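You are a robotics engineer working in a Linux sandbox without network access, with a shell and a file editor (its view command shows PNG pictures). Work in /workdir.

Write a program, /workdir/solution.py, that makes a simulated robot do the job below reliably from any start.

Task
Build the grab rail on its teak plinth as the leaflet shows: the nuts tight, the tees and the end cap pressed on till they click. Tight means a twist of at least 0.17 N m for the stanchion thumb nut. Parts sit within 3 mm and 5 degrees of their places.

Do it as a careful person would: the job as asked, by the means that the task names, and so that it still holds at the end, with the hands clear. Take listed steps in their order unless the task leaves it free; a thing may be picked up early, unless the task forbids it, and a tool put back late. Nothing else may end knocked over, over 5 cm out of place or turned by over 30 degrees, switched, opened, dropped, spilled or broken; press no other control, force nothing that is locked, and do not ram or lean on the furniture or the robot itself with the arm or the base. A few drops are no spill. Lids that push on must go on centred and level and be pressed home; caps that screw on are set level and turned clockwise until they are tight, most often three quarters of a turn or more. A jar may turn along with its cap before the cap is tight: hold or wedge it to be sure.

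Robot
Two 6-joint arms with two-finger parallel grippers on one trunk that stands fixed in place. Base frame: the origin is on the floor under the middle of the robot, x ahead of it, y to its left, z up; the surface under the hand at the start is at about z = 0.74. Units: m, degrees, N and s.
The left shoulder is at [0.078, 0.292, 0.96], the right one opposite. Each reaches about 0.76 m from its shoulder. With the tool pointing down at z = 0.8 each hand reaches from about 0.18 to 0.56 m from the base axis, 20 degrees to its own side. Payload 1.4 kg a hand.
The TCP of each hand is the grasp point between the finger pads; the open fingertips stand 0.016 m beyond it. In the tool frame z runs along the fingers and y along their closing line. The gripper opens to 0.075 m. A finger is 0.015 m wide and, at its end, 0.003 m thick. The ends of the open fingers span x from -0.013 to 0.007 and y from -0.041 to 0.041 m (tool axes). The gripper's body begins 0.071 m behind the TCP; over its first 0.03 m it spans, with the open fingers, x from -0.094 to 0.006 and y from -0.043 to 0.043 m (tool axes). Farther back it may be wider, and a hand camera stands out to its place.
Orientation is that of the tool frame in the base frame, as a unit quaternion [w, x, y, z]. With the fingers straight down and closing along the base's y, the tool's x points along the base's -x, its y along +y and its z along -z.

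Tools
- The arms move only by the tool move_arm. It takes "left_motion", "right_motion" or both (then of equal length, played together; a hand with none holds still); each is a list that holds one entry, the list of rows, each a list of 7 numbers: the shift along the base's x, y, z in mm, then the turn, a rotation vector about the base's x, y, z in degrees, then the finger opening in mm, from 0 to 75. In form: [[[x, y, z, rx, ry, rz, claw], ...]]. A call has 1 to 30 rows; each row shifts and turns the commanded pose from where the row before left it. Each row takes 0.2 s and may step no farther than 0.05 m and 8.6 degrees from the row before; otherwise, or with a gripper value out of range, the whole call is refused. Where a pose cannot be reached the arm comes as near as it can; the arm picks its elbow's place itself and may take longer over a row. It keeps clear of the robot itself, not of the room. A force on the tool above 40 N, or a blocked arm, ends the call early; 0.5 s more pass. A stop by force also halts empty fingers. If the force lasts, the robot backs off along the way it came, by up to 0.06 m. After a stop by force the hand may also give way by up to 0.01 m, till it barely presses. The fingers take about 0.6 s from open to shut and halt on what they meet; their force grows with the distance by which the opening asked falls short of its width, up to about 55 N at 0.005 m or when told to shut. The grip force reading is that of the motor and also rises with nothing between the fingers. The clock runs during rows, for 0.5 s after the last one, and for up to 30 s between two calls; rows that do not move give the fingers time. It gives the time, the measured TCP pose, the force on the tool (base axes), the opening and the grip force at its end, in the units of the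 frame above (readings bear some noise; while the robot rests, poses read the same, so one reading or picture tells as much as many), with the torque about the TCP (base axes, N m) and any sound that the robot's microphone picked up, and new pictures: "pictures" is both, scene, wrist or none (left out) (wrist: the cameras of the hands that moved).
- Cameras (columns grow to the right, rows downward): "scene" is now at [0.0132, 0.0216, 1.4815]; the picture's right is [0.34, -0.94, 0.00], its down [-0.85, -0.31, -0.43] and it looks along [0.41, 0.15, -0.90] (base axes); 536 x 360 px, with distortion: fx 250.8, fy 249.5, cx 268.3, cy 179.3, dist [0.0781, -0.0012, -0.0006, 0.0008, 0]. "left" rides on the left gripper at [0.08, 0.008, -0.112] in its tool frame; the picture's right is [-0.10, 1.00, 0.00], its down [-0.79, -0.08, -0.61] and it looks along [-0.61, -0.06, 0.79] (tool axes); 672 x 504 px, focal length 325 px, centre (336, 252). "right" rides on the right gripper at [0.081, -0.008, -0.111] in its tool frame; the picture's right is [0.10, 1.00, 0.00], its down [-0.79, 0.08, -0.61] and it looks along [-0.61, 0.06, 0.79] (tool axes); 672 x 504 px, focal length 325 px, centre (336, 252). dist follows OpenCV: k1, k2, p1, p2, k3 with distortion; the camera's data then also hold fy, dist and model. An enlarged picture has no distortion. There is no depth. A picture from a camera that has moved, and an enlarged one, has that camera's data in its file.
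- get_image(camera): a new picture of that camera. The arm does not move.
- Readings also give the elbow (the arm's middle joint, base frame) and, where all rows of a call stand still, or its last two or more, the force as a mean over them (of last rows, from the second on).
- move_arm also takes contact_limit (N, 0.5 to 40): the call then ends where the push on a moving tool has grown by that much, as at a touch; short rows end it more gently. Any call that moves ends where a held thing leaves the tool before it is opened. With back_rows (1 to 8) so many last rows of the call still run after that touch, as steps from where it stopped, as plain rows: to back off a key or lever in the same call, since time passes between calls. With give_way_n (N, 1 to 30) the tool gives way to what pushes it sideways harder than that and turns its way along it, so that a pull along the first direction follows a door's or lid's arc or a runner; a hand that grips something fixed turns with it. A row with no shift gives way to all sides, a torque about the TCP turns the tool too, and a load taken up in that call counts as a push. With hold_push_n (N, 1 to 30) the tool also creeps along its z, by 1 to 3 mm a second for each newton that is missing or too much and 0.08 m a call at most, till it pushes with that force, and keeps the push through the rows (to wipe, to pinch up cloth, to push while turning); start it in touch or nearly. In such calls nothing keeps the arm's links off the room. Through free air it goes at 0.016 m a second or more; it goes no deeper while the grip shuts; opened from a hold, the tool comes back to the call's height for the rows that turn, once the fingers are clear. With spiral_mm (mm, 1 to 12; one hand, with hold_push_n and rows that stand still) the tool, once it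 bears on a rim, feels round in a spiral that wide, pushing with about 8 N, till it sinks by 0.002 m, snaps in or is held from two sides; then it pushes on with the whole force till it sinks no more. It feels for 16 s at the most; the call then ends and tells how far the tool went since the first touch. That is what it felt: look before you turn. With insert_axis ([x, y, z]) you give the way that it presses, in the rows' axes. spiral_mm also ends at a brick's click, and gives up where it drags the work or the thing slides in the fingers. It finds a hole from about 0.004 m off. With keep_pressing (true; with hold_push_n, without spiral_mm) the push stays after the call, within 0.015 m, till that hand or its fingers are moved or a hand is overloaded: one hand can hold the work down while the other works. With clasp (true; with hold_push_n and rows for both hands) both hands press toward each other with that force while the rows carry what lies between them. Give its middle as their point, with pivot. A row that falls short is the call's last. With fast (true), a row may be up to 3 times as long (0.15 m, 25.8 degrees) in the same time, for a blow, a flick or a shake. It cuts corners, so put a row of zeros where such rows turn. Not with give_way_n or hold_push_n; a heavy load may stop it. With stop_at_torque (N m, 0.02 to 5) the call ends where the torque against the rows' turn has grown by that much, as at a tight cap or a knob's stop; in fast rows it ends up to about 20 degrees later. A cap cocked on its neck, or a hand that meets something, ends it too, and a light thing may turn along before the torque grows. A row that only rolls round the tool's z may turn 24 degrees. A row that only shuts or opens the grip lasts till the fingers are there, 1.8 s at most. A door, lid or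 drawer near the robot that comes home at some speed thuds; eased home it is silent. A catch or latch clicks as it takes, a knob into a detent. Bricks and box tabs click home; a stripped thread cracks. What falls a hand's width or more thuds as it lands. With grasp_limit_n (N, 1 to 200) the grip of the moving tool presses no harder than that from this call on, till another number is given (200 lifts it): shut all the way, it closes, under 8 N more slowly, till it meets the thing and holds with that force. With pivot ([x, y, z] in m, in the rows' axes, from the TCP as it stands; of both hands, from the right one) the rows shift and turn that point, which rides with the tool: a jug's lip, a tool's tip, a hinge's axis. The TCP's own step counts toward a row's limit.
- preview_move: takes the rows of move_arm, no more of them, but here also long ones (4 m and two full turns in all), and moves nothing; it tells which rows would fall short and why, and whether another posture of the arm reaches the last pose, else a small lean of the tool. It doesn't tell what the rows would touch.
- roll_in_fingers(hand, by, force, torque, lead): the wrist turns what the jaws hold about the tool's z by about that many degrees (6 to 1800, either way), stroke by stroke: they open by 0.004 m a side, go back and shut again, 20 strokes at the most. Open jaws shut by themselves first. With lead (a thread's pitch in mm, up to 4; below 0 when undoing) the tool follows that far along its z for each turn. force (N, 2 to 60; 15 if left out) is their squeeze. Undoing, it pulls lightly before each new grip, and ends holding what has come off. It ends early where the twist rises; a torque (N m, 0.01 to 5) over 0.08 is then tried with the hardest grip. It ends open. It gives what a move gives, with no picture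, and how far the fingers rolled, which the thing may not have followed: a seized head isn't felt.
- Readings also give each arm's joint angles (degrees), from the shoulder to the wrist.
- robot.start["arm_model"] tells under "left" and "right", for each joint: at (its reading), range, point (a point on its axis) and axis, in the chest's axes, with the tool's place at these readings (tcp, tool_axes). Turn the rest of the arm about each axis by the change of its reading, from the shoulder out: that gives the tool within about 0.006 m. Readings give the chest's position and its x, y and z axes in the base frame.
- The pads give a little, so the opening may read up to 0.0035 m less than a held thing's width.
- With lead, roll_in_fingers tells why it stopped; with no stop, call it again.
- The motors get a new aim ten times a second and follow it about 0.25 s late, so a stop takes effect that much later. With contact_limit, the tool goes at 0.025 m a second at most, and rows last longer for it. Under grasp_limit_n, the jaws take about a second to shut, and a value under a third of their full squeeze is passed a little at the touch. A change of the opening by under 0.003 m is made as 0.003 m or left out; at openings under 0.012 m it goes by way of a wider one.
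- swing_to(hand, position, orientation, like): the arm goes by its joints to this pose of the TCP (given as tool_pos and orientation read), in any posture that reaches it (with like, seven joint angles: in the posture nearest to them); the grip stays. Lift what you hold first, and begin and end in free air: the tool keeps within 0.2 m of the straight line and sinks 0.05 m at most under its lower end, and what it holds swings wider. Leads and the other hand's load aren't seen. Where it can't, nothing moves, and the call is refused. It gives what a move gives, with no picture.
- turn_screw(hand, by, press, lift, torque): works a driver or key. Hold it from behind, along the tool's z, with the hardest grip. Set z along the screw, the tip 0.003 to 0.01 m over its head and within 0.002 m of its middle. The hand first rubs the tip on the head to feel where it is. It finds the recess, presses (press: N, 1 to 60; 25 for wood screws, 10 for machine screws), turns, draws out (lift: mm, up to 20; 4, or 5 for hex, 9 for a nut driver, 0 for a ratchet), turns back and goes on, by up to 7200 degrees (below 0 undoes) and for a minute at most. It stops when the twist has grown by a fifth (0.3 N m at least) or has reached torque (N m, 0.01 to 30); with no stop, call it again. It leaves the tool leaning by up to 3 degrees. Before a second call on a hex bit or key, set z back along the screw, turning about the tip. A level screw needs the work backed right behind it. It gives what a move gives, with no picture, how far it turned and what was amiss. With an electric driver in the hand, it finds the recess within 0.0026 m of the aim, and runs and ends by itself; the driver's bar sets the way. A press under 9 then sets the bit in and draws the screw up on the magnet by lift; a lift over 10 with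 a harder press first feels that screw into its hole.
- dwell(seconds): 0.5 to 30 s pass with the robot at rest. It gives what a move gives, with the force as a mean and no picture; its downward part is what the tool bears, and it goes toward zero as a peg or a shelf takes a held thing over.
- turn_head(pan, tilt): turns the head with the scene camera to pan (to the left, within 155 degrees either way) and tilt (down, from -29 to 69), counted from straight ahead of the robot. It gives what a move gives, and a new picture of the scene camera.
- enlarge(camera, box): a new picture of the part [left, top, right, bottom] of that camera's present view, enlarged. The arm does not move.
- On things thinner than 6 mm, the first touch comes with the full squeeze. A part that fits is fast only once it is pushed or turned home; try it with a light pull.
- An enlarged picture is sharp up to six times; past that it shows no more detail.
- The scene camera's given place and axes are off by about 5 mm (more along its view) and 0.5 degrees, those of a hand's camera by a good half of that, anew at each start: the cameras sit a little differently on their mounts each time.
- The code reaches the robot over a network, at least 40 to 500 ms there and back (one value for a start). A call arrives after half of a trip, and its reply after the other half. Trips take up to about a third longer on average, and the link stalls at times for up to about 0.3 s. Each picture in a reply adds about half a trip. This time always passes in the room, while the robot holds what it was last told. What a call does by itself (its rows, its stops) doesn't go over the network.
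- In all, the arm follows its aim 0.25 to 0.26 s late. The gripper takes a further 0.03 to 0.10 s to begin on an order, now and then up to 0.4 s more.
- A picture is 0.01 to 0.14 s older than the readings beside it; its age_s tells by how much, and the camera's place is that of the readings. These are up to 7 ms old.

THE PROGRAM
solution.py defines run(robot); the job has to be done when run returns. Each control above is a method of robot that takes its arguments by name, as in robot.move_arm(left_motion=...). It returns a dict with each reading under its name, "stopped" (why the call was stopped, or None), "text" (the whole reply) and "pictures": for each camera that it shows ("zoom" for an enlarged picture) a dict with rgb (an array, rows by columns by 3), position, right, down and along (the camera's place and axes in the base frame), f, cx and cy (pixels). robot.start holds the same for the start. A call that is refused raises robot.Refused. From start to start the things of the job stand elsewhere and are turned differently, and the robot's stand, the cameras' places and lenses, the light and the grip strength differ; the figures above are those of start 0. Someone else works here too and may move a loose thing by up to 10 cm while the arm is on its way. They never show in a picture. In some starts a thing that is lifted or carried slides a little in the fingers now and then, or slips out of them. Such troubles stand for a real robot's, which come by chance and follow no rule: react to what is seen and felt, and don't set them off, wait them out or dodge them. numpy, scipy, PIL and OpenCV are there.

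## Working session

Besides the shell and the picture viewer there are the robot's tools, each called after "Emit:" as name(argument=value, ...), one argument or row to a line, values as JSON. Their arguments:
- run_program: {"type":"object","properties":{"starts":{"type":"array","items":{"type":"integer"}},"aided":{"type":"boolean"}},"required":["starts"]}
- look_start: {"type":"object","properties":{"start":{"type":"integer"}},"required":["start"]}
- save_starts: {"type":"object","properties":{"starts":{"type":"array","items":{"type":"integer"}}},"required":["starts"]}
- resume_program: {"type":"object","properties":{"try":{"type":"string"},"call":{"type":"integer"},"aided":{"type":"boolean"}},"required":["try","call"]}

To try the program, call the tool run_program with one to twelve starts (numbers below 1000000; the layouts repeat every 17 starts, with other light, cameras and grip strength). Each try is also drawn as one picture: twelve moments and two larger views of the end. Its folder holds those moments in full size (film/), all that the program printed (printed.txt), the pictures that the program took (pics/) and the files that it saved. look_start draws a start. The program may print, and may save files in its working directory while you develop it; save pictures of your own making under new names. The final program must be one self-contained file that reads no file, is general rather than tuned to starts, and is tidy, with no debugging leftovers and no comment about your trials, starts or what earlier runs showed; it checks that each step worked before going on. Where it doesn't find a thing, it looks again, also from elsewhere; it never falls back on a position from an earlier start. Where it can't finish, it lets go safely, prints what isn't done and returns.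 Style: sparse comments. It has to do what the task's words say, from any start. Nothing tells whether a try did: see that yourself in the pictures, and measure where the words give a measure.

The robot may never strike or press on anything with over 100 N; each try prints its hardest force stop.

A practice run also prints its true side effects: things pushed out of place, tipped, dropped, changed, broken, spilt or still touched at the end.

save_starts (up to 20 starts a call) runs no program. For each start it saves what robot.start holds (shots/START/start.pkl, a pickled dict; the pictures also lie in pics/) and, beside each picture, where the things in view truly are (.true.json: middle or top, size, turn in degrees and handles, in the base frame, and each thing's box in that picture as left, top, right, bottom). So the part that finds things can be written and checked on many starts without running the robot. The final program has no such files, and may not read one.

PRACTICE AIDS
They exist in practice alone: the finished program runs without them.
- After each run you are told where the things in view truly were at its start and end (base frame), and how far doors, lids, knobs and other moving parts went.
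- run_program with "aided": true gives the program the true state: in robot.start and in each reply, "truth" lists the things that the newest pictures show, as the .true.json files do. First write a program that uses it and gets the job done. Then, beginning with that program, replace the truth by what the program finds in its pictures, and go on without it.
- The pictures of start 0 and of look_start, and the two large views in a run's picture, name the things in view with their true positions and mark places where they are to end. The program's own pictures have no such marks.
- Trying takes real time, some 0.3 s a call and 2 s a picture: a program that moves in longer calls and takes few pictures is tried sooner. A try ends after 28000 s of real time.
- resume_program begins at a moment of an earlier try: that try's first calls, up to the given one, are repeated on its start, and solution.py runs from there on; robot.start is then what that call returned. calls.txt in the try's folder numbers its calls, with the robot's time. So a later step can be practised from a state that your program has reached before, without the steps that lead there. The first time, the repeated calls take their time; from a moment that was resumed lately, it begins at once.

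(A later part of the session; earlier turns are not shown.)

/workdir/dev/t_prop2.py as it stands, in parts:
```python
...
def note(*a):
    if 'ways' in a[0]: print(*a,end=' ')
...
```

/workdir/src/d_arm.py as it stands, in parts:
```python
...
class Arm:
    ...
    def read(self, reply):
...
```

```bash
cd /workdir && cat src/g_hands.py
```

```text
# ---------------------------------------------------------------- moving things

REACH = 0.715
PARK = np.array([0, -55, 138, 8, 90, 0]) * DEG


class Move:
    """An arm and a grasp that take a thing to a place."""

    def __init__(self, arm, grasp, place):
        self.arm, self.grasp, self.place = arm, grasp, place


def awkward(q):
    """The cost of a wrist that is wound far round, of a stretched arm, and of one that is folded so that its elbow stands out."""
    elbow = q[..., 2] / DEG
    return (q[..., 5] / 3) ** 2 + (np.maximum(elbow - 135, 0) / 20) ** 2 + (np.maximum(EASY + 8 - elbow, 0) / 8) ** 2


def drawn_back(T, distance):
    return T @ shift(z=-distance)


class Hands(Body):
    def __init__(self, robot):
        super().__init__(robot)
        self.world = World(self.arms)
        self.sight, self.retrying = Sight(self, self.world), False

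    def wake(self):
        """Folds both arms out of the scene camera's view; a hand that stands out to the side is lifted in over the stair rail."""
        for arm in self.arms:
            high = np.array([0, -35, 80, 0, 90, 0]) * DEG
            over = [arm.q + np.array([0, -18, 0, -25, 0, 0]) * DEG, np.r_[arm.q[0], high[1:]], high] if arm.q[0] < -10 * DEG else []
            self.follow(arm, over + [PARK])
            self.regain_step(arm)

    def travel(self, arm, q):
        for _ in range(2):
            if not arm.in_step:
                self.regain_step(arm)
            self.follow(arm, self.world.route(arm, q), rest=1)
            note('   travel', arm.name, arm.load and arm.load.name, (arm.middle() - q) / DEG, q / DEG)
            if np.abs(arm.middle() - q).max() < 3 * DEG:
                break
            arm.in_step = False

    def park(self, arm, fold=0):
        q = PARK + np.array([0, 0, 0, fold, 0, 0]) * DEG
        if np.abs(arm.q - q).max() > 3 * DEG and not arm.busy and not (arm.load and arm.load.name == 'tube'):
            self.travel(arm, q)

    def lines(self, goals, length):
        """Joint paths on which the tools go straight, by at most that many mm a row."""
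        moves = {arm: gap(arm.tool(), T) for arm, T in goals.items()}
        count = max(math.ceil(max(norm(d[:3]) / (length * MM), norm(d[3:]) / (5 * DEG), 1)) for d in moves.values())
        paths = {arm: arm.solve(np.array([moved(arm.tool(), d * k / count) for k in range(1, count + 1)])) for arm, d in moves.items()}
        for arm, path in paths.items():
            if arm.room(path).min() < 0.5:
                raise Failed(f'the {arm.name} arm cannot reach')
        return paths

    def glide(self, arm, T, length=15):
        self.play({arm: arm.lead(self.lines({arm: T}, length)[arm])})

    def run_up(self, arm, T, way, again=False):
        """Comes to a pose along a way, with each joint on the side of its play on which going on will keep it.

        Done again, it makes up for the lag that the joints have shown so far."""
        q, behind = arm.solve(np.array([T, shift(*(-8 * MM * way)) @ T]))
        if arm.room(np.array([q, behind])).min() < 0.5:
            raise Failed(f'the {arm.name} arm cannot reach')
        if self.world.clearance(arm, q, None, [(shape, B, 0) for shape, B, _ in self.world.obstacles(arm)], most=0)[0] < -3 * MM:
            raise Failed(f'no room for the {arm.name} hand')
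        if not again:
            arm.sides, arm.lag, arm.run_ups = np.where(np.abs(q - behind) > 0.02 * DEG, np.sign(q - behind), 1), np.zeros(6), 0
        run = arm.sides * np.maximum(np.abs(q - behind), 0.6 * DEG)
        aim, back = arm.aims(q, arm.sides) + arm.lag, arm.aims(q - run, -arm.sides) + arm.lag
        first = np.linspace(arm.aim, back, 2 + int(norm(gap(arm.tool(), T)[:3]) / (12 * MM)))[1:]
        self.play({arm: np.vstack([first, back, aim - np.outer([0.9, 0.65, 0.4, 0.2, 0.07, 0], run)])})
        arm.motion, arm.run_ups = arm.sides.copy(), arm.run_ups + 1
        arm.lag = arm.lag + (q - arm.middle()) / (min(arm.run_ups, 2) + 0.4)
        lag_log(arm, 0)
        note('   run', arm.run_ups, gap(T, arm.tool())[:3] / MM, np.round((q - arm.middle()) * arm.sides / DEG * 100))

    def advance(self, arm, T, length=4):
        """Goes on after a run-up."""
        path, start = self.lines({arm: T}, length)[arm], arm.middle()
        path = np.vstack([path[:-1], (np.vstack([start, path])[-2] + 2 * path[-1]) / 3, path[-1]])
        aims = arm.aims(path, np.sign(path[-1] - start)) + arm.lag
        self.play({arm: np.where(np.abs(path[-1] - start) > 0.3 * DEG, aims, arm.aim + path - start)})

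    def strain(self, arm, T, force):
        """The aims at which the arm's soft joints press with a force, and without a twist, where the tool stands at T."""
        q = arm.solve(T)
        give = arm.jacobian(q, T[:3, 3])[:3].T @ force / STIFFNESS
        return arm.aims(q, np.clip(give / DEAD_BAND, -1, 1)) + give

    def set_claw(self, arm, opening, squeeze=200):
        arm.claw = opening
        self.play({arm: arm.aim[None]}, grasp_limit_n=squeeze)

    def rise(self, arm, height, along=EZ):
        """Lifts the hand, tipping it about its fingers where the wrist has no more room."""
        T, axes = shift(*(height * along)) @ arm.tool(), arm.chain(arm.q)[1][[3, 5]]
        q = arm.solve(np.array([pose(T[:3, 3], rot(axis * tip * DEG) @ T[:3, :3]) for tip in sorted(range(-18, 19, 3), key=abs) for axis in axes]))
        if arm.room(q[0]) > 1:
            self.glide(arm, T, 12)
        elif arm.room(q).max() > 1:
            self.follow(arm, q[arm.room(q) > 1][:1], length=12)
        else:
            self.follow(arm, [arm.middle() - np.array([0, height / 0.6, 0, 0, 0, 0])], length=12)

    def take_view(self, arm, views, obstacles):
        """Goes to the cheapest of the views (cost, target, tool orientation, height in the picture, distance) that it can."""
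        for bend, (_, target, R, height, distance) in itertools.product((EASY, STRETCHED), sorted(views, key=lambda view: view[0])):
            sight = arm.mount[:3, :3] @ np.array([0, -height, 1]) / math.hypot(height, 1)
            T = shift(*(target - R[:3, :3] @ (arm.mount[:3, 3] + distance * sight))) @ R
            q = arm.solve(T)
            if T[2, 3] > TABLE + 0.11 and arm.room(q, bend) > 7 and self.world.clearance(arm, q, arm.claw, obstacles)[0] > 22 * MM:
                self.travel(arm, q)
                return True
        return False

    def overlook(self, arm, target, swing=0, pitch=5, lean=0):
        """Turns a hand's camera on a point from a quarter of a metre off, with the hand swung, pitched and leant about so far."""
        self.park(self.other(arm))
        bearing = heading(target - arm.points[0])
        views = [(2 * (1 - ease) + abs(tip) / 20 + abs(distance - 0.25) * 10, target,
                  turn(EZ, bearing + swing * ease) @ turn(EX, lean * ease) @ pointing(EY, pitch + tip), 0.38, distance)
                 for ease, tip, distance in itertools.product((1, 0.7, 0.4, 0), (0, -12, 12, -24, 24), (0.25, 0.22, 0.28))]
        return self.take_view(arm, views, self.world.obstacles(arm))

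    def calibrate(self, arm):
        """Looks at the plinth from several sides to learn where the arm truly is."""
        side = 1 if arm is self.left else -1
        for swing, pitch, lean in ((0, 5, 0), (60, 5, 0), (25, 30, -20), (-60, 5, 0), (-10, 15, 25)):
            if self.overlook(arm, apply(self.world.plinth.pose, (0, side * 30 * MM, PLINTH_TOP * MM)), side * swing, pitch, side * lean):
                view = self.look(arm)
                self.sight.fingers(arm, view)
                self.sight.plinth(arm, view, 35 * MM)
        if self.sight.calibrator.views[arm] < 3:
            raise Failed(f'the {arm.name} hand does not find the plinth')
        # A wrist that is bent farther than it reads meets its stop early.
        arm.limits[1, 3] = min(arm.limits[1, 3], 87 * DEG - 1.1 * arm.calibration[3])

    def within_reach(self, thing):
        """A thing's pose, drawn in if it seems to lie beyond the longest reach: so far out, places are known less well."""
        way = min((thing.middle - arm.points[0] for arm in self.arms), key=norm) * (1, 1, 0)
        return shift(*way * min(0, REACH / norm(way) - 1)) @ thing.pose

    def reaching(self, arm, T):
        """A tool pose, drawn in by a few mm if the arm is too short for it."""
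        way = arm.points[0] - T[:3, 3]
        poses = np.array([shift(*way / norm(way) * k * MM) @ T for k in range(9)])
        return poses[np.argmax(arm.room(arm.solve(poses)) > 1.5)]

    def moves(self, thing, start, places, arms, need=1, lift=30 * MM * EZ, lean=70, level=False, accept=None):
        """The best move of a thing from a pose to one of the places (pose, cost), where the tool may lean so far; or None.

        At need 1 the arm may be stretched; at need 2 it may also pass closer by what stands about."""
        found = grasps(thing.kind, start)
        if not found or not places:
            return None
        tools, costs = np.array([grasp.tool for grasp in found]), np.array([grasp.cost for grasp in found])
        above = np.array([drawn_back(grasp.tool, grasp.over + 14 * MM) for grasp in found])
        ends, prices = np.array([T for T, _ in places]), np.array([cost for _, cost in places])
        fair = ends[:, 2, :3] @ tools[:, :3, 2].T < -math.cos(lean * DEG)
        if level:
            fair &= np.abs(ends[:, 2, :3] @ tools[:, :3, 1].T) < np.abs(tools[:, :3, 1] @ start[2, :3]) + 0.1
        start = shift(z=max(0, TABLE - lowest(thing.shape, start))) @ start
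        up, bend, options, poses = shift(z=4 * MM), STRETCHED if need else EASY, [], {}
        for arm in (arm for arm in arms if not arm.busy):
            taking = arm.solve(np.stack([up @ start @ tools, start @ above, shift(z=22 * MM) @ start @ tools], -3))
            ease = arm.room(taking, bend).min(-1)
            p, g = np.nonzero(fair & (ease > 2))
            if len(g):
                T = ends[p] @ tools[g]
                giving = arm.solve(np.stack([up @ T, drawn_back(T, 30 * MM), shift(*lift) @ T], -3))
                room = arm.room(giving, bend - 2 * (not need)).min(-1)
                cost = costs[g] + prices[p] + (10 / np.maximum(room, 1)) ** 1.5 + (8 / ease[g]) ** 1.5 + awkward(giving[:, 0]) + awkward(taking[g, 0])
                options += [(cost[k], arm, g[k], p[k], taking[g[k]], giving[k]) for k in np.flatnonzero(room > 4)]
                poses[arm] = self.world.obstacles(arm, [thing], not self.other(arm).busy, need > 1)
        options.sort(key=lambda option: option[0])
        known, accepted = {}, {}

        def clearance(arm, q, opening=None):
            """From all things; with no opening, from the fixtures."""
            key = arm, opening, np.round(q[0] / (0.7 * DEG)).tobytes()
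            if key not in known:
                known[key] = min(self.world.clearance(arm, q, opening, poses[arm], most=8 * MM) if opening else self.world.from_fixtures(arm, q))
            return known[key]

        for margin, play, berth in ((5.5, 15, 15), (5.5, 15, 0), (3.5, 15, 0), (2, 15, 0), (1.5, 8, 0)):
            for _, arm, g, p, taking, giving in options:
                grasp = found[g]
                grasp.opening = min(75, grasp.width + play)
                if berth and min(clearance(arm, taking), clearance(arm, giving)) < berth * MM:
                    continue
                if clearance(arm, taking, grasp.opening) < margin * MM:
                    continue
                if clearance(arm, giving, grasp.width + 8) < min(margin, 4) * MM:
                    continue
                if accept and p not in accepted:
                    accepted[p] = accept(settled(thing.kind, places[p][0]))
                if accepted.get(p, True):
                    return Move(arm, grasp, places[p][0])
        return None

    def approach(self, arm, thing, grasp):
        """Brings the open hand over a thing and measures it; False if it is not where it was thought to be."""
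        self.park(self.other(arm))
        obstacles = self.world.obstacles(arm)
        T = thing.pose @ grasp.tool
        arm.claw = max(grasp.opening, 50)
        views = [arm.solve(drawn_back(T, grasp.over + distance * MM)) for distance in (58, 43, 28, 14)]
        views = [q for q in views if arm.room(q, EASY) > 2] or [q for q in views if arm.room(q) > 2]
        if not views:
            raise Failed(f'no place from which to look at the {thing.name}')
        self.travel(arm, views[int(np.argmax(self.world.clearance(arm, views, arm.claw, obstacles, most=20 * MM)))])
        before = thing.pose
        if not self.sight.loose(self.look_at(arm, thing, 28 * MM), thing, 22 * MM, anyhow=True):
            raise Missing(f'the {thing.name} is not where it was')
        T = self.reaching(arm, thing.pose @ grasp.tool)
        change, q = gap(before @ grasp.tool, thing.pose @ grasp.tool), arm.solve(np.array([T, drawn_back(T, grasp.over + 8 * MM)]))
        return norm(change[:3]) < 6 * MM and norm(change[3:]) < 6 * DEG and arm.room(q).min() > 1

    def pick(self, arm, thing, grasp):
        """Pinches a thing that the hand has approached, and lifts it a little."""
        arm.claw = grasp.opening
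        T, over, thing.origin = self.reaching(arm, thing.pose @ grasp.tool), grasp.over, thing.pose
        self.run_up(arm, drawn_back(T, over), T[:3, 2])
        for _ in range(3):
            if not self.sight.loose(self.look_at(arm, thing), thing, 6 * MM):
                raise Missing(f'the {thing.name} is not where it was')
            T = self.reaching(arm, thing.pose @ grasp.tool)
            miss = norm(gap(arm.tool(), drawn_back(T, over))[:3])
            if miss > 2 * MM:
                self.run_up(arm, drawn_back(T, over), T[:3, 2], again=True)
            if miss < 5 * MM:
                break
        self.advance(arm, T, 5)
        note('pick', thing.name, gap(T, arm.tool())[:3] / MM, arm.force, arm.q / DEG)
        for limit in (2, 3):
            if norm(gap(arm.tool(), T)[:3]) > limit * MM:
                self.run_up(arm, T, T[:3, 2], again=True)
                note('pick again', gap(T, arm.tool())[:3] / MM, arm.force)
        if norm(gap(arm.tool(), T)[:3]) > 4 * MM:
            raise Failed(f'the fingers do not get round the {thing.name}')
        self.close_on(arm, thing, grasp)
        self.rise(arm, 22 * MM)
        self.check_load(arm)

    def close_on(self, arm, thing, grasp):
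        self.set_claw(arm, 0, thing.kind.squeeze)
        if abs(arm.width + 1 - grasp.width) > 4:
            raise Missing(f'the fingers did not close on the {thing.name}')
        grip = inv(arm.tool()) @ thing.pose
        grip[1, 3] = inv(grasp.tool)[1, 3]
        arm.load, arm.way_out, arm.weight, arm.weight_at = thing, EZ, thing.kind.weight, apply(grip, thing.shape.middle)
        thing.grip, thing.seat, thing.share = grip, None, 0.8

    def pinch_seated(self, thing, arms, way, lean=70):
        """Pinches a mounted thing where it sits, with the joints set to go on along a way; gives the arm."""
        move = self.moves(thing, thing.pose, [(thing.pose, 0)], arms, lift=10 * MM * EZ, lean=lean)
        if not move:
            raise Failed(f'the {thing.name} is out of reach')
        arm, grasp = move.arm, move.grasp
        self.park(self.other(arm))
        arm.claw = grasp.opening
        self.travel(arm, arm.solve(drawn_back(thing.pose @ grasp.tool, 45 * MM)))
        self.measure(arm)
        self.glide(arm, thing.pose @ grasp.tool, 8)
        for again in (False, True):
            self.run_up(arm, thing.pose @ grasp.tool, self.world.plinth.pose[:3, :3] @ way, again)
        self.close_on(arm, thing, grasp)
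        return arm

    def check_load(self, arm):
        if not self.holds(arm):
            raise Missing(f'the {arm.load.name} has left the fingers')

    def holds(self, arm):
        return arm.load is not None and arm.width > arm.load.kind.pinches[0][2] - 6

    def release(self, arm, extra=9):
        thing, tool = arm.load, arm.tool()
        thing.pose, arm.load = tool @ thing.grip, None
        self.set_claw(arm, min(75, arm.width + extra + 1))

    def measure(self, arm, load=True):
        """Sees the plinth, and the thing in the hand, with that hand's camera."""
        view = self.look(arm)
        if not self.sight.plinth(arm, view):
            raise Missing('the plinth is not where it was')
        if arm.load:
            self.check_load(arm)
            if load and not self.sight.held(arm, self.look_at(arm, arm.load) if arm.load.shape.radius < SMALL else view):
                raise Missing(f'the {arm.load.name} is not in the fingers as it should be')
        return view

    def seated(self, arm, thing, heights, way=EZ):
        """Measures the plinth and a thing on it, which may stand at these heights (mm) off its seat; gives its pose there, or None."""
        view = self.measure(arm)
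        return self.sight.seated(self.look_at(arm, thing) if thing.shape.radius < SMALL else view, thing, np.outer(heights, way))

    def tool_for(self, arm, seat, offset=(0, 0, 0)):
        """The tool pose that puts its load at a seat on the plinth, shifted by an offset in mm."""
        return self.world.plinth.pose @ shift(*np.multiply(offset, MM)) @ seat @ inv(arm.load.grip)

    def line_up(self, arm, seat, way, distance, points, measure=None, within=1.0 * MM):
        """Brings the held thing to a distance (mm) from its seat, back along a way, with its points in line with their places."""
        for attempt in range(4):
            self.run_up(arm, self.tool_for(arm, seat, way * distance), -self.world.plinth.pose[:3, :3] @ way, attempt > 0)
            (measure or self.measure)(arm)
            error = apply(inv(self.world.plinth.pose) @ arm.load.pose, points) - apply(seat, points)
            note('line_up', attempt, error.ravel() / MM, gap(inv(self.world.plinth.pose) @ arm.load.pose, seat)[3:] / DEG)
            if np.linalg.norm(error - np.outer(error @ way, way), axis=1).max() < within * (1 + attempt / 3):
                break

    def height_over(self, arm, seat, way=EZ):
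        self.world.settle()
        return ((inv(self.world.plinth.pose) @ arm.load.pose)[:3, 3] - seat[:3, 3]) @ way / MM

    def wiggle(self, arm, T, way, radius, pivot=None, push=0.0):
        """Moves the tool round a pose in a spiral, pushing against a way with so many N; about a pivot, the radius is an angle."""
        u = np.cross(way, EX if abs(way[0]) < 0.7 else EZ)
        s = np.linspace(0, 1, 26)
        ring = radius * np.sqrt(s) * np.exp(1j * 2 * math.pi * 3.2 * np.sqrt(s))
        offsets = [z.real * u + z.imag * np.cross(way, u) for z in (*ring, ring[-1] / 2, 0j)]
        moves = [shift(*offset) if pivot is None else pose(pivot, rot(offset)) @ pose(-pivot) for offset in offsets]
        give = arm.jacobian(arm.q, T[:3, 3])[:3].T @ way * -push / STIFFNESS
        self.play({arm: arm.lead(arm.solve(np.array(moves) @ T)) + arm.lag + give})
```

```bash
cd /workdir && cat > solution.py <<'EOF'
def run(robot):
    print(robot.start['text'])
    for k in ('left_joint angles', 'left_tool_pos', 'left_orientation', 'right_joint angles', 'left_elbow'):
        print(k, robot.start[k])
    import pickle
    pickle.dump({k: v for k, v in robot.start.items() if k != 'pictures'}, open('r640.pkl', 'wb'))
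EOF
cat dev/p_drop.py | head -80
```

```text
import glob,traceback
for _f in sorted(glob.glob('/workdir/src/*.py'))+['/workdir/dev/harness.py']: exec(compile(open(_f).read(),_f,'exec'))
def run(robot):
    global SPY
    first=pickle.load(open('/workdir/shots/401/start.pkl','rb'))
    SPY=robot=Spy(robot); robot.start={**first,**robot.start,'pictures':first['pictures']}
    h=Job(robot); w=h.world; w.upset=True
    for a in h.arms: h.regain_step(a)
    w.things=[Thing('plinth',FLAT)]
    for name,y,z in (('pad',1,23),('pad',-1,23),('stanchion',1,31)):
        t=Thing(name,FLAT); t.seat=shift(0,y*.1,z*MM); w.things.append(t)
    h.begin(); checkpoint(h,5)
    drops=[(55,-55,10),(0,-45,15)]; enter=h.enter
    def e(arm,seat,*a):
        if not drops: return enter(arm,seat,*a)
        off=drops.pop(0); h.travel(arm,arm.solve(h.tool_for(arm,seat,np.add(off,(0,0,25))))); h.set_claw(arm,50); note('LET FALL',off)
        raise Missing('let fall')
    h.enter=e
    try: h.attempt(h.lay,'stanchion',-1)
    finally: note('END',[(t['name'],t['centre'],t['yaw']) for t in robot.truth if t['name'] in NAMES])
```

Emit:
resume_program(
  try="087_start514",
  call=640,
)

```text
start 514: the program ran to its end; ended at 1258 s after 0 calls; force stops 0; side effects: none; picture: runs/088_start514/film.png
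truly, at the start (base frame, m): teak plinth middle [0.239, 0.114, 0.763], turned -100.0 degrees; stanchion pad middle [0.245, 0.312, 0.744], turned -84.0 degrees; rail stanchion middle [0.273, 0.411, 0.773], turned -117.0 degrees; stanchion pad middle [0.24, -0.085, 0.744], turned -93.0 degrees; rail stanchion middle [0.211, -0.161, 0.773], turned -78.0 degrees; leather grip middle [0.456, 0.143, 0.769], turned 178.0 degrees; grab rail tube middle [0.398, 0.153, 0.764], turned 178.0 degrees; tee fitting middle [0.527, 0.395, 0.755], turned -28.0 degrees; tee fitting middle [0.365, -0.103, 0.755], turned -113.0 degrees; stanchion thumb nut middle [0.452, 0.284, 0.747], turned -62.0 degrees; stanchion thumb nut middle [0.397, 0.345, 0.747], turned -97.0 degrees; stanchion thumb nut middle [0.471, -0.064, 0.747], turned 178.0 degrees; stanchion thumb nut middle [0.436, -0.181, 0.747], turned -26.0 degrees; rail end cap middle [0.486, -0.157, 0.753], turned 82.0 degrees; blue vinyl bolster middle [0.275, -0.318, 0.759], turned 0.0 degrees; tube rest middle [0.427, 0.144, 0.755], turned -92.0 degrees
truly, at the end (base frame, m): teak plinth middle [0.296, 0.113, 0.763], turned -86.0 degrees; stanchion pad middle [0.289, 0.212, 0.767], turned -86.0 degrees; rail stanchion middle [0.29, 0.212, 0.804], turned -86.0 degrees; stanchion pad middle [0.302, 0.013, 0.767], turned -86.0 degrees; rail stanchion middle [0.302, 0.014, 0.804], turned -86.0 degrees; leather grip middle [0.458, 0.144, 0.769], turned 180.0 degrees; grab rail tube middle [0.4, 0.153, 0.764], turned 180.0 degrees; tee fitting middle [0.34, 0.363, 0.755], turned -68.0 degrees; tee fitting middle [0.365, -0.103, 0.755], turned -113.0 degrees; stanchion thumb nut middle [0.24, 0.21, 0.782], turned 128.0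 degrees; stanchion thumb nut middle [0.34, 0.216, 0.782], turned -125.0 degrees; stanchion thumb nut middle [0.253, 0.01, 0.782], turned 170.0 degrees; stanchion thumb nut middle [0.353, 0.016, 0.782], turned -34.0 degrees; rail end cap middle [0.486, -0.157, 0.753], turned 82.0 degrees; tube rest middle [0.43, 0.144, 0.755], turned -90.0 degrees; grab rail leaflet middle [0.608, 0.126, 0.873], turned -90.0 degrees
time: 1257.8
left_tool_pos: [0.3128, 0.3588, 0.7987]
left_orientation: [0.385, -0.292, 0.875, 0.037]
left_ft_force: [0.7, -0.5, 3.7]
left_ft_torque: [0.0, 0.11, -0.02]
left_width: 0.0546
left_gripper_force: 0.0
left_joint angles: [-10.8, -3.2, 0.0, 170.2, -31.7, 99.4, 22.3]
left_elbow: [0.065, 0.301, 1.2239]
left hand out of reach, approached as far as the arm can: row 23 (row 23: the arm would meet the robot's body; short by 0.022 m and 3.0 degrees)
right_tool_pos: [0.3398, -0.3017, 1.1508]
right_orientation: [0.702, 0.003, 0.713, -0.003]
right_ft_force: [0.1, 0.4, -0.1]
right_ft_torque: [0.0, -0.02, 0.01]
right_width: 0.0435
right_gripper_force: 0.0
right_joint angles: [-0.3, -55.1, 0.0, 138.5, 7.5, 90.2, 0.0]
right_elbow: [-0.136, -0.2991, 1.1108]
left joints allow a turn about the tool's z of: [0.0, -40.0]
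chest position: [-0.0002, -0.0, 0.9598]
chest axes: [[1.0, 0.0, 0.0], [0.0, 1.0, 0.0], [0.0, 0.0, 1.0]]
head pan, tilt: [0.0, 57.9]
left_joint angles [-10.8, -3.2, 0.0, 170.2, -31.7, 99.4, 22.3]
left_tool_pos [0.3128, 0.3588, 0.7987]
left_orientation [0.385, -0.292, 0.875, 0.037]
right_joint angles [-0.3, -55.1, 0.0, 138.5, 7.5, 90.2, 0.0]
left_elbow [0.065, 0.301, 1.2239]
```

```bash
cd /workdir && cp bak/solution_087.py solution.py && cat src/h_work.py
```

```text
# ---------------------------------------------------------------- fetching and placing

class Work(Hands):
    def survey(self):
        """Looks over the table with both arms folded away; if things are missing, again with the hands held otherwise."""
        world = self.world
        for fold, pan in ((0, 0), (-45, 8)):
            for arm in self.arms:
                self.park(arm, fold)
            found = Survey(*scene_views(self.robot, pan, TILES), world)
            note('survey', [(thing.name, *(thing.middle / MM).round().astype(int).tolist()) for thing in found.things if thing.seat is None], found.corner / MM)
            plinth, mounted, self.plinth_from_head = found.things[0], world.mounted(), found.things[0].middle
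            for thing in found.things:
                thing.pose = shift(*world.skew) @ thing.pose
            if not world.things or norm((plinth.middle - world.plinth.middle)[:2]) > 14 * MM:
                self.sight.calibrator.forget_place(plinth.pose, 6 if world.things else 3, 1)
            else:
                plinth = world.plinth
            world.things = ([plinth] + mounted + [arm.load for arm in self.arms if arm.load]
                            + [thing for thing in found.things[1:] if thing.seat is None])
            world.corner, world.clutter = found.corner + world.skew[:2], found.clutter
            if all(len(world.all(name)) == looks[0] for name, looks in LOOKS.items()):
                break

    def attempt(self, step, *what, tries=6):
        """Does a step; after trouble, frees the hands, looks round and does it anew."""
        for done in range(tries):
            self.retrying = done > 0
            try:
                if done:
                    self.recover()
                return step(*what)
            except Exception as trouble:
                note_trouble(self, step, trouble)
                self.world.upset = True
                if done == tries - 1:
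                    raise
                print(f'Trying again, for {trouble}.')

    def recover(self):
        free = [arm for arm in self.arms if not arm.busy]
        for arm in free:
            if not arm.in_step:
                self.regain_step(arm)
            if not self.holds(arm):
                arm.load = None
                self.set_claw(arm, min(75, max(arm.claw, arm.width + 10)))
            with contextlib.suppress(Failed):
                if arm.tool()[2, 3] < TABLE + 0.17:
                    self.rise(arm, 42 * MM, arm.way_out) if arm.load else self.withdraw(arm)
            arm.way_out = EZ
        # The tube is too long to be folded away with an arm.
        if not self.right.busy and not any(arm.load and arm.load.name == 'tube' for arm in free):
            self.survey()
        for arm in free:
            if arm.load:
                self.put_away(arm)

    def spots(self, thing, toward):
        """Free places, on the table or the plinth, at which a thing may be put down: (pose, cost)."""
        world, reach = self.world, thing.shape.radius
        grid = [(x, y, TABLE) for x in np.arange(0.27, 0.6, 0.025) for y in world.corner[1] - np.arange(0.04, 0.8, 0.025)
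                if min(x - world.corner[0], world.corner[1] - y) > reach + 15 * MM]
        points = np.vstack([grid, apply(world.plinth.pose, box((-20, 0, 20), (-20, 0, 20), (PLINTH_TOP,)))])
        free = np.full(len(points), np.inf)
        for shape, T, _ in world.obstacles(self.left, [thing], alone=True):
            for height in (4 * MM, 20 * MM):
                distance = np.min([solid.distance(apply(inv(T), points + height * EZ)) for solid in shape.solids[:1 if shape is PLINTH else None]], 0)
                free = np.minimum(free, np.where((points[:, 2] > TABLE) & (shape is PLINTH), np.inf, distance))
        way = np.linalg.norm(points - thing.middle, axis=1) + np.linalg.norm(points - toward, axis=1)
        edge = np.minimum(points[:, 0] - world.corner[0], world.corner[1] - points[:, 1])
        cost = way / 0.2 + 0.04 / np.maximum(free - reach, MM) + (0.09 / edge) ** 2
        chosen = []
        for k in np.argsort(cost):
            if free[k] > reach + 12 * MM and all(norm(points[k] - points[i]) > 45 * MM for i in chosen):
                chosen.append(k)
        return [(points[k], cost[k]) for k in chosen[:16]]

    def put_down_places(self, thing, spots, rests, tipped=False):
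        """Places (pose, cost) at these spots; a thing that is set down a little tipped rights itself."""
        places, tips = [], [(FLAT, 0)] + [(turn(axis, side * 12), 2.0) for axis in (EX, EY) for side in SIDES] * tipped
        for (point, cost), (rest, period), (tip, more) in itertools.product(spots, rests, tips):
            angles = range(0, 360, 20 if period or tipped else 60)
            places += [(T, cost + more) for T in laid(thing.shape, shift(z=-lowest(thing.shape, tip @ rest)) @ tip @ rest, point, angles)]
        return places

    def look_closer(self, thing):
        for arm in sorted(self.arms, key=lambda arm: norm(arm.points[0] - thing.middle)):
            if not arm.busy and not arm.load and self.overlook(arm, thing.middle):
                return self.sight.loose(self.look_at(arm, thing, 28 * MM), thing, 22 * MM, anyhow=True)

    def plan(self, thing, final, toward, looked=False):
        """The next move toward the one that final(pose, need) gives, and whether it is that one itself."""
        start, rests, spots = self.within_reach(thing), thing.kind.rests, functools.cache(lambda: self.spots(thing, toward))

        def relay(start, rest, accept=None):
            for first in range(0, len(spots()), 4):
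                places = self.put_down_places(thing, spots()[first:first + 4], [rest], rest is not resting(thing.kind, start))
                if move := self.moves(thing, start, places, self.arms, need, level=True, accept=accept):
                    return move

        def handy(T):
            return relay(T, rests[-1], lambda T: final(T, need))

        now = resting(thing.kind, start)
        between = rests[1] if now is rests[0] and len(rests) > 2 else now
        for need in range(3):
            if move := final(start, need):
                return move, True
            if move := handy(start) or relay(start, between, handy) or between is not now and relay(start, now, lambda T: relay(T, between)):
                return move, False
        if not looked and self.look_closer(thing):
            return self.plan(thing, final, toward, True)
        raise Failed(f'no way to take the {thing.name} to its place')

    def fetch(self, thing, final, toward, take=True):
        """Takes a thing into the hand as final asks, or only readies it: it is put elsewhere where one grasp will not do."""
        for _ in range(7):
            for _ in range(3):
                move, direct = self.plan(thing, final, toward)
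                if direct and not take:
                    return move
                if self.approach(move.arm, thing, move.grasp):
                    break
            self.pick(move.arm, thing, move.grasp)
            if direct:
                return move
            self.put_down(move.arm, move.place)
        raise Failed(f'the {thing.name} could not be taken up as it has to be')

    def put_down(self, arm, place):
        thing = arm.load
        self.travel(arm, arm.solve(shift(z=22 * MM) @ place @ inv(thing.grip)))
        self.check_load(arm)
        T = place @ inv(thing.grip)
        self.run_up(arm, shift(z=6 * MM) @ T, -EZ)
        self.advance(arm, shift(z=-2 * MM) @ T, 2)
        self.release(arm)
        thing.pose = settled(thing.kind, pose((*thing.pose[:2, 3], place[2, 3]), place[:3, :3]))
        self.withdraw(arm)

    def put_away(self, arm):
        """Lays down what a hand holds, in whatever way it may sit in the fingers."""
        thing = arm.load
        self.sight.held(arm, self.look_at(arm, thing))
        obstacles = self.world.obstacles(arm)
        places = self.put_down_places(thing, self.spots(thing, thing.middle), thing.kind.rests, True) + [(thing.origin, 6)]
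        if thing.name in ('tube', 'grip'):
            x, _, z = inv(thing.grip)[:3, 2]
            places += [(T @ turn(EY, -heading((-z, -x))), cost) for T, cost in places]
        tools = np.array([T @ inv(thing.grip) for T, _ in places])
        q = arm.solve(np.stack([shift(z=4 * MM) @ tools, shift(z=25 * MM) @ tools], 1))
        for k in np.argsort([cost for _, cost in places] + 6 * tools[:, 2, 2] + 20 / np.maximum(arm.room(q).min(-1), 1)):
            if arm.room(q[k]).min() > 3 and self.world.clearance(arm, q[k], arm.width + 10, obstacles).min() > 2 * MM:
                self.travel(arm, q[k, 1])
                try:
                    self.play({arm: arm.lead(self.lines({arm: shift(z=-6 * MM) @ tools[k]}, 3)[arm])}, contact_limit=6)
                except Stopped:
                    pass
                self.release(arm)
                self.regain_step(arm)
                self.withdraw(arm)
                return self.survey()
        raise Failed(f'no place to lay the {thing.name} down')

    def withdraw(self, arm, distance=40 * MM):
        """Draws a hand back along its fingers, or more upward and aside where the robot's body or the stair is in the way."""
        back = -arm.tool()[:3, 2]
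        ways = [way / norm(way) for way in (back, back + EZ, EZ, EZ + EX / 2, EZ + EX, EZ - EY / 2, EZ - EY)]
        room = self.world.from_fixtures(arm, arm.solve(np.array([shift(*distance * way) @ arm.tool() for way in ways])))
        self.rise(arm, distance, ways[np.argmax(np.minimum(room, 8 * MM))])

    def bring(self, name, seats, way, distance, leans, arms=None, take=True):
        """Fetches the handiest loose thing of a sort and holds it some way (mm) off one of the seats; gives the arm and that seat.

        leans: how far the tool may lean there, by choice and at need."""
        world = self.world
        loose = [thing for thing in world.all(name) if thing.seat is None]
        if not loose:
            raise Missing(f'no {name} is to be seen')
        side, goal = np.sign(seats[0][1, 3]), (world.plinth.pose @ seats[0])[:3, 3]
        thing = max(loose, key=lambda thing: side * thing.middle[1] + (norm(thing.middle - goal) < 50 * MM))

        def final(start, need):
            places = [(world.plinth.pose @ seat, 0) for seat in seats]
            return self.moves(thing, start, places, arms or self.arms, need, world.plinth.pose[:3, :3] @ way * distance * MM, leans[need > 0])

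        move = self.fetch(thing, final, goal, take)
        seat = min(seats, key=lambda T: norm(gap(world.plinth.pose @ T, move.place)))
        if take:
            self.travel(move.arm, move.arm.solve(self.tool_for(move.arm, seat, way * distance)))
            move.arm.way_out = world.plinth.pose[:3, :3] @ way
        return move.arm, seat

    def enter(self, arm, seat, way, drop, depth, points):
        """Brings the held thing onto what it meets that far (mm) from its seat, and makes sure that it has gone on by depth."""
        self.heard = ''
        self.measure(arm)
        for _ in range(5):
            self.line_up(arm, seat, way, drop + 4, points)
            self.advance(arm, self.tool_for(arm, seat, way * (drop - depth - 2)), 2.5)
            self.measure(arm, load=False)
            note('ENTRY', arm.load.name, drop, '%.1f' % self.height_over(arm, seat, way), arm.force)
            if self.height_over(arm, seat, way) < drop - 0.7 * depth:
                return
            self.wiggle(arm, self.tool_for(arm, seat, way * (drop - depth)), way, 4.5 * MM)
            self.sight.calibrator.loosen(2, 1)
            self.measure(arm, load=False)
            note('WIGGLE', '%.1f' % self.height_over(arm, seat, way), arm.force)
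            if self.height_over(arm, seat, way) < drop - 0.5 * depth:
                return
            self.rise(arm, 14 * MM, way)
            self.measure(arm)
        raise Failed(f'the {arm.load.name} does not go on')

    def clicked(self):
        return 'snap' in self.heard or 'click' in self.heard

    def press(self, pushes):
        """Pushes each hand, where it stands at a pose, with a growing share of a force (N) till something clicks."""
        last = {arm: arm.aim for arm in pushes}
        try:
            for share in np.linspace(0.25, 1, 7):
                self.play({arm: np.linspace(arm.aim, self.strain(arm, T, share * force), 5)[[1, 2, 3, 4, 4]] for arm, (T, force) in pushes.items()})
                note('press', '%.2f' % share, [(arm.force, gap(T, arm.tool()) / UNITS) for arm, (T, _) in pushes.items()], self.heard)
                if self.clicked():
                    break
        finally:
            self.play({arm: np.linspace(arm.aim, last[arm], 8)[1:] for arm in pushes})

    def press_home(self, arm, seat, way, force, backing=()):
        """Presses the held thing on against a way. It is let go whatever happens, for it may sit fast."""
        name = arm.load.name
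        try:
            self.advance(arm, self.tool_for(arm, seat, way * 4), 2.5)
            self.press(dict([(arm, (self.tool_for(arm, seat, way * 2), self.world.plinth.pose[:3, :3] @ way * -force)), *backing]))
        finally:
            self.let_go(arm, seat)
        if not self.clicked():
            raise Failed(f'the {name} does not click')

    def is_home(self, name, seat):
        return self.clicked() and any(thing.name == name and norm(gap(thing.seat, seat)[:3]) < MM for thing in self.world.mounted())

    def let_go(self, arm, seat):
        thing = arm.load
        self.release(arm)
        thing.seat = seat
        self.sight.calibrator.loosen(2, 1)
        self.withdraw(arm)

    def leave(self, arm, seat, heights=(0,)):
        """Lets go of a thing at its seat, draws back and measures how it sits."""
        thing = arm.load
        self.let_go(arm, seat)
        for _ in range(3):
            T = self.seated(arm, thing, heights)
            note('LEFT', thing.name, T is not None and gap(seat, T) / UNITS)
            if T is not None:
                return thing
            self.rise(arm, 20 * MM)
        thing.seat = None
        raise Missing(f'the {thing.name} is not at its place')

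    def adopt(self, name, seat, heights=(0,), way=EZ):
        """After trouble, looks whether a thing has got to its seat all the same; gives that thing, or None."""
        world, arm = self.world, self.left if seat[1, 3] > 0 else self.right
        if not self.retrying:
            return None
        thing, arm.claw = Thing(name, world.plinth.pose @ seat), 75
        if not self.overlook(arm, thing.middle):
            return None
        near = [other for other in world.all(name) if norm(other.middle - thing.middle) < 25 * MM]
        world.things, thing.seat = [other for other in world.things if other not in near], seat
        T = self.seated(arm, thing, heights, way)
        note('ADOPT', name, T is not None and gap(seat, T) / UNITS)
        if T is None:
            world.things += [other for other in near if other.seat is None]
            return None
        thing.seat = shift(*way * (gap(seat, T)[:3] @ way) * (len(heights) > 1)) @ seat
        world.things.append(thing)
        world.settle()
        return thing
```

```bash
cd /workdir && cmp solution.py runs/087_start521/solution.py && echo "identical to the tested file" && python3 -c "import ast;t=ast.parse(open('solution.py').read());print('run' in [n.name for n in t.body if isinstance(n,ast.FunctionDef)])" && grep -c "note(\|/workdir\|truth\|pickle" solution.py; for s in 510 512 513 514 515 516 517 518 520 521; do echo "$s: $(tail -1 runs/087_start$s/printed.txt | cut -c1-110)"; done
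```

```text
identical to the tested file
True
0
510: The grab rail is built.
512: The grab rail is built.
513: The grab rail is built.
514: Stopped at the left tee: the left arm did not get there. Not done: the left tee, the right tee, the grip and t
515: The grab rail is built.
516: The grab rail is built.
517: The grab rail is built.
518: The grab rail is built.
520: The grab rail is built.
521: The grab rail is built.
```

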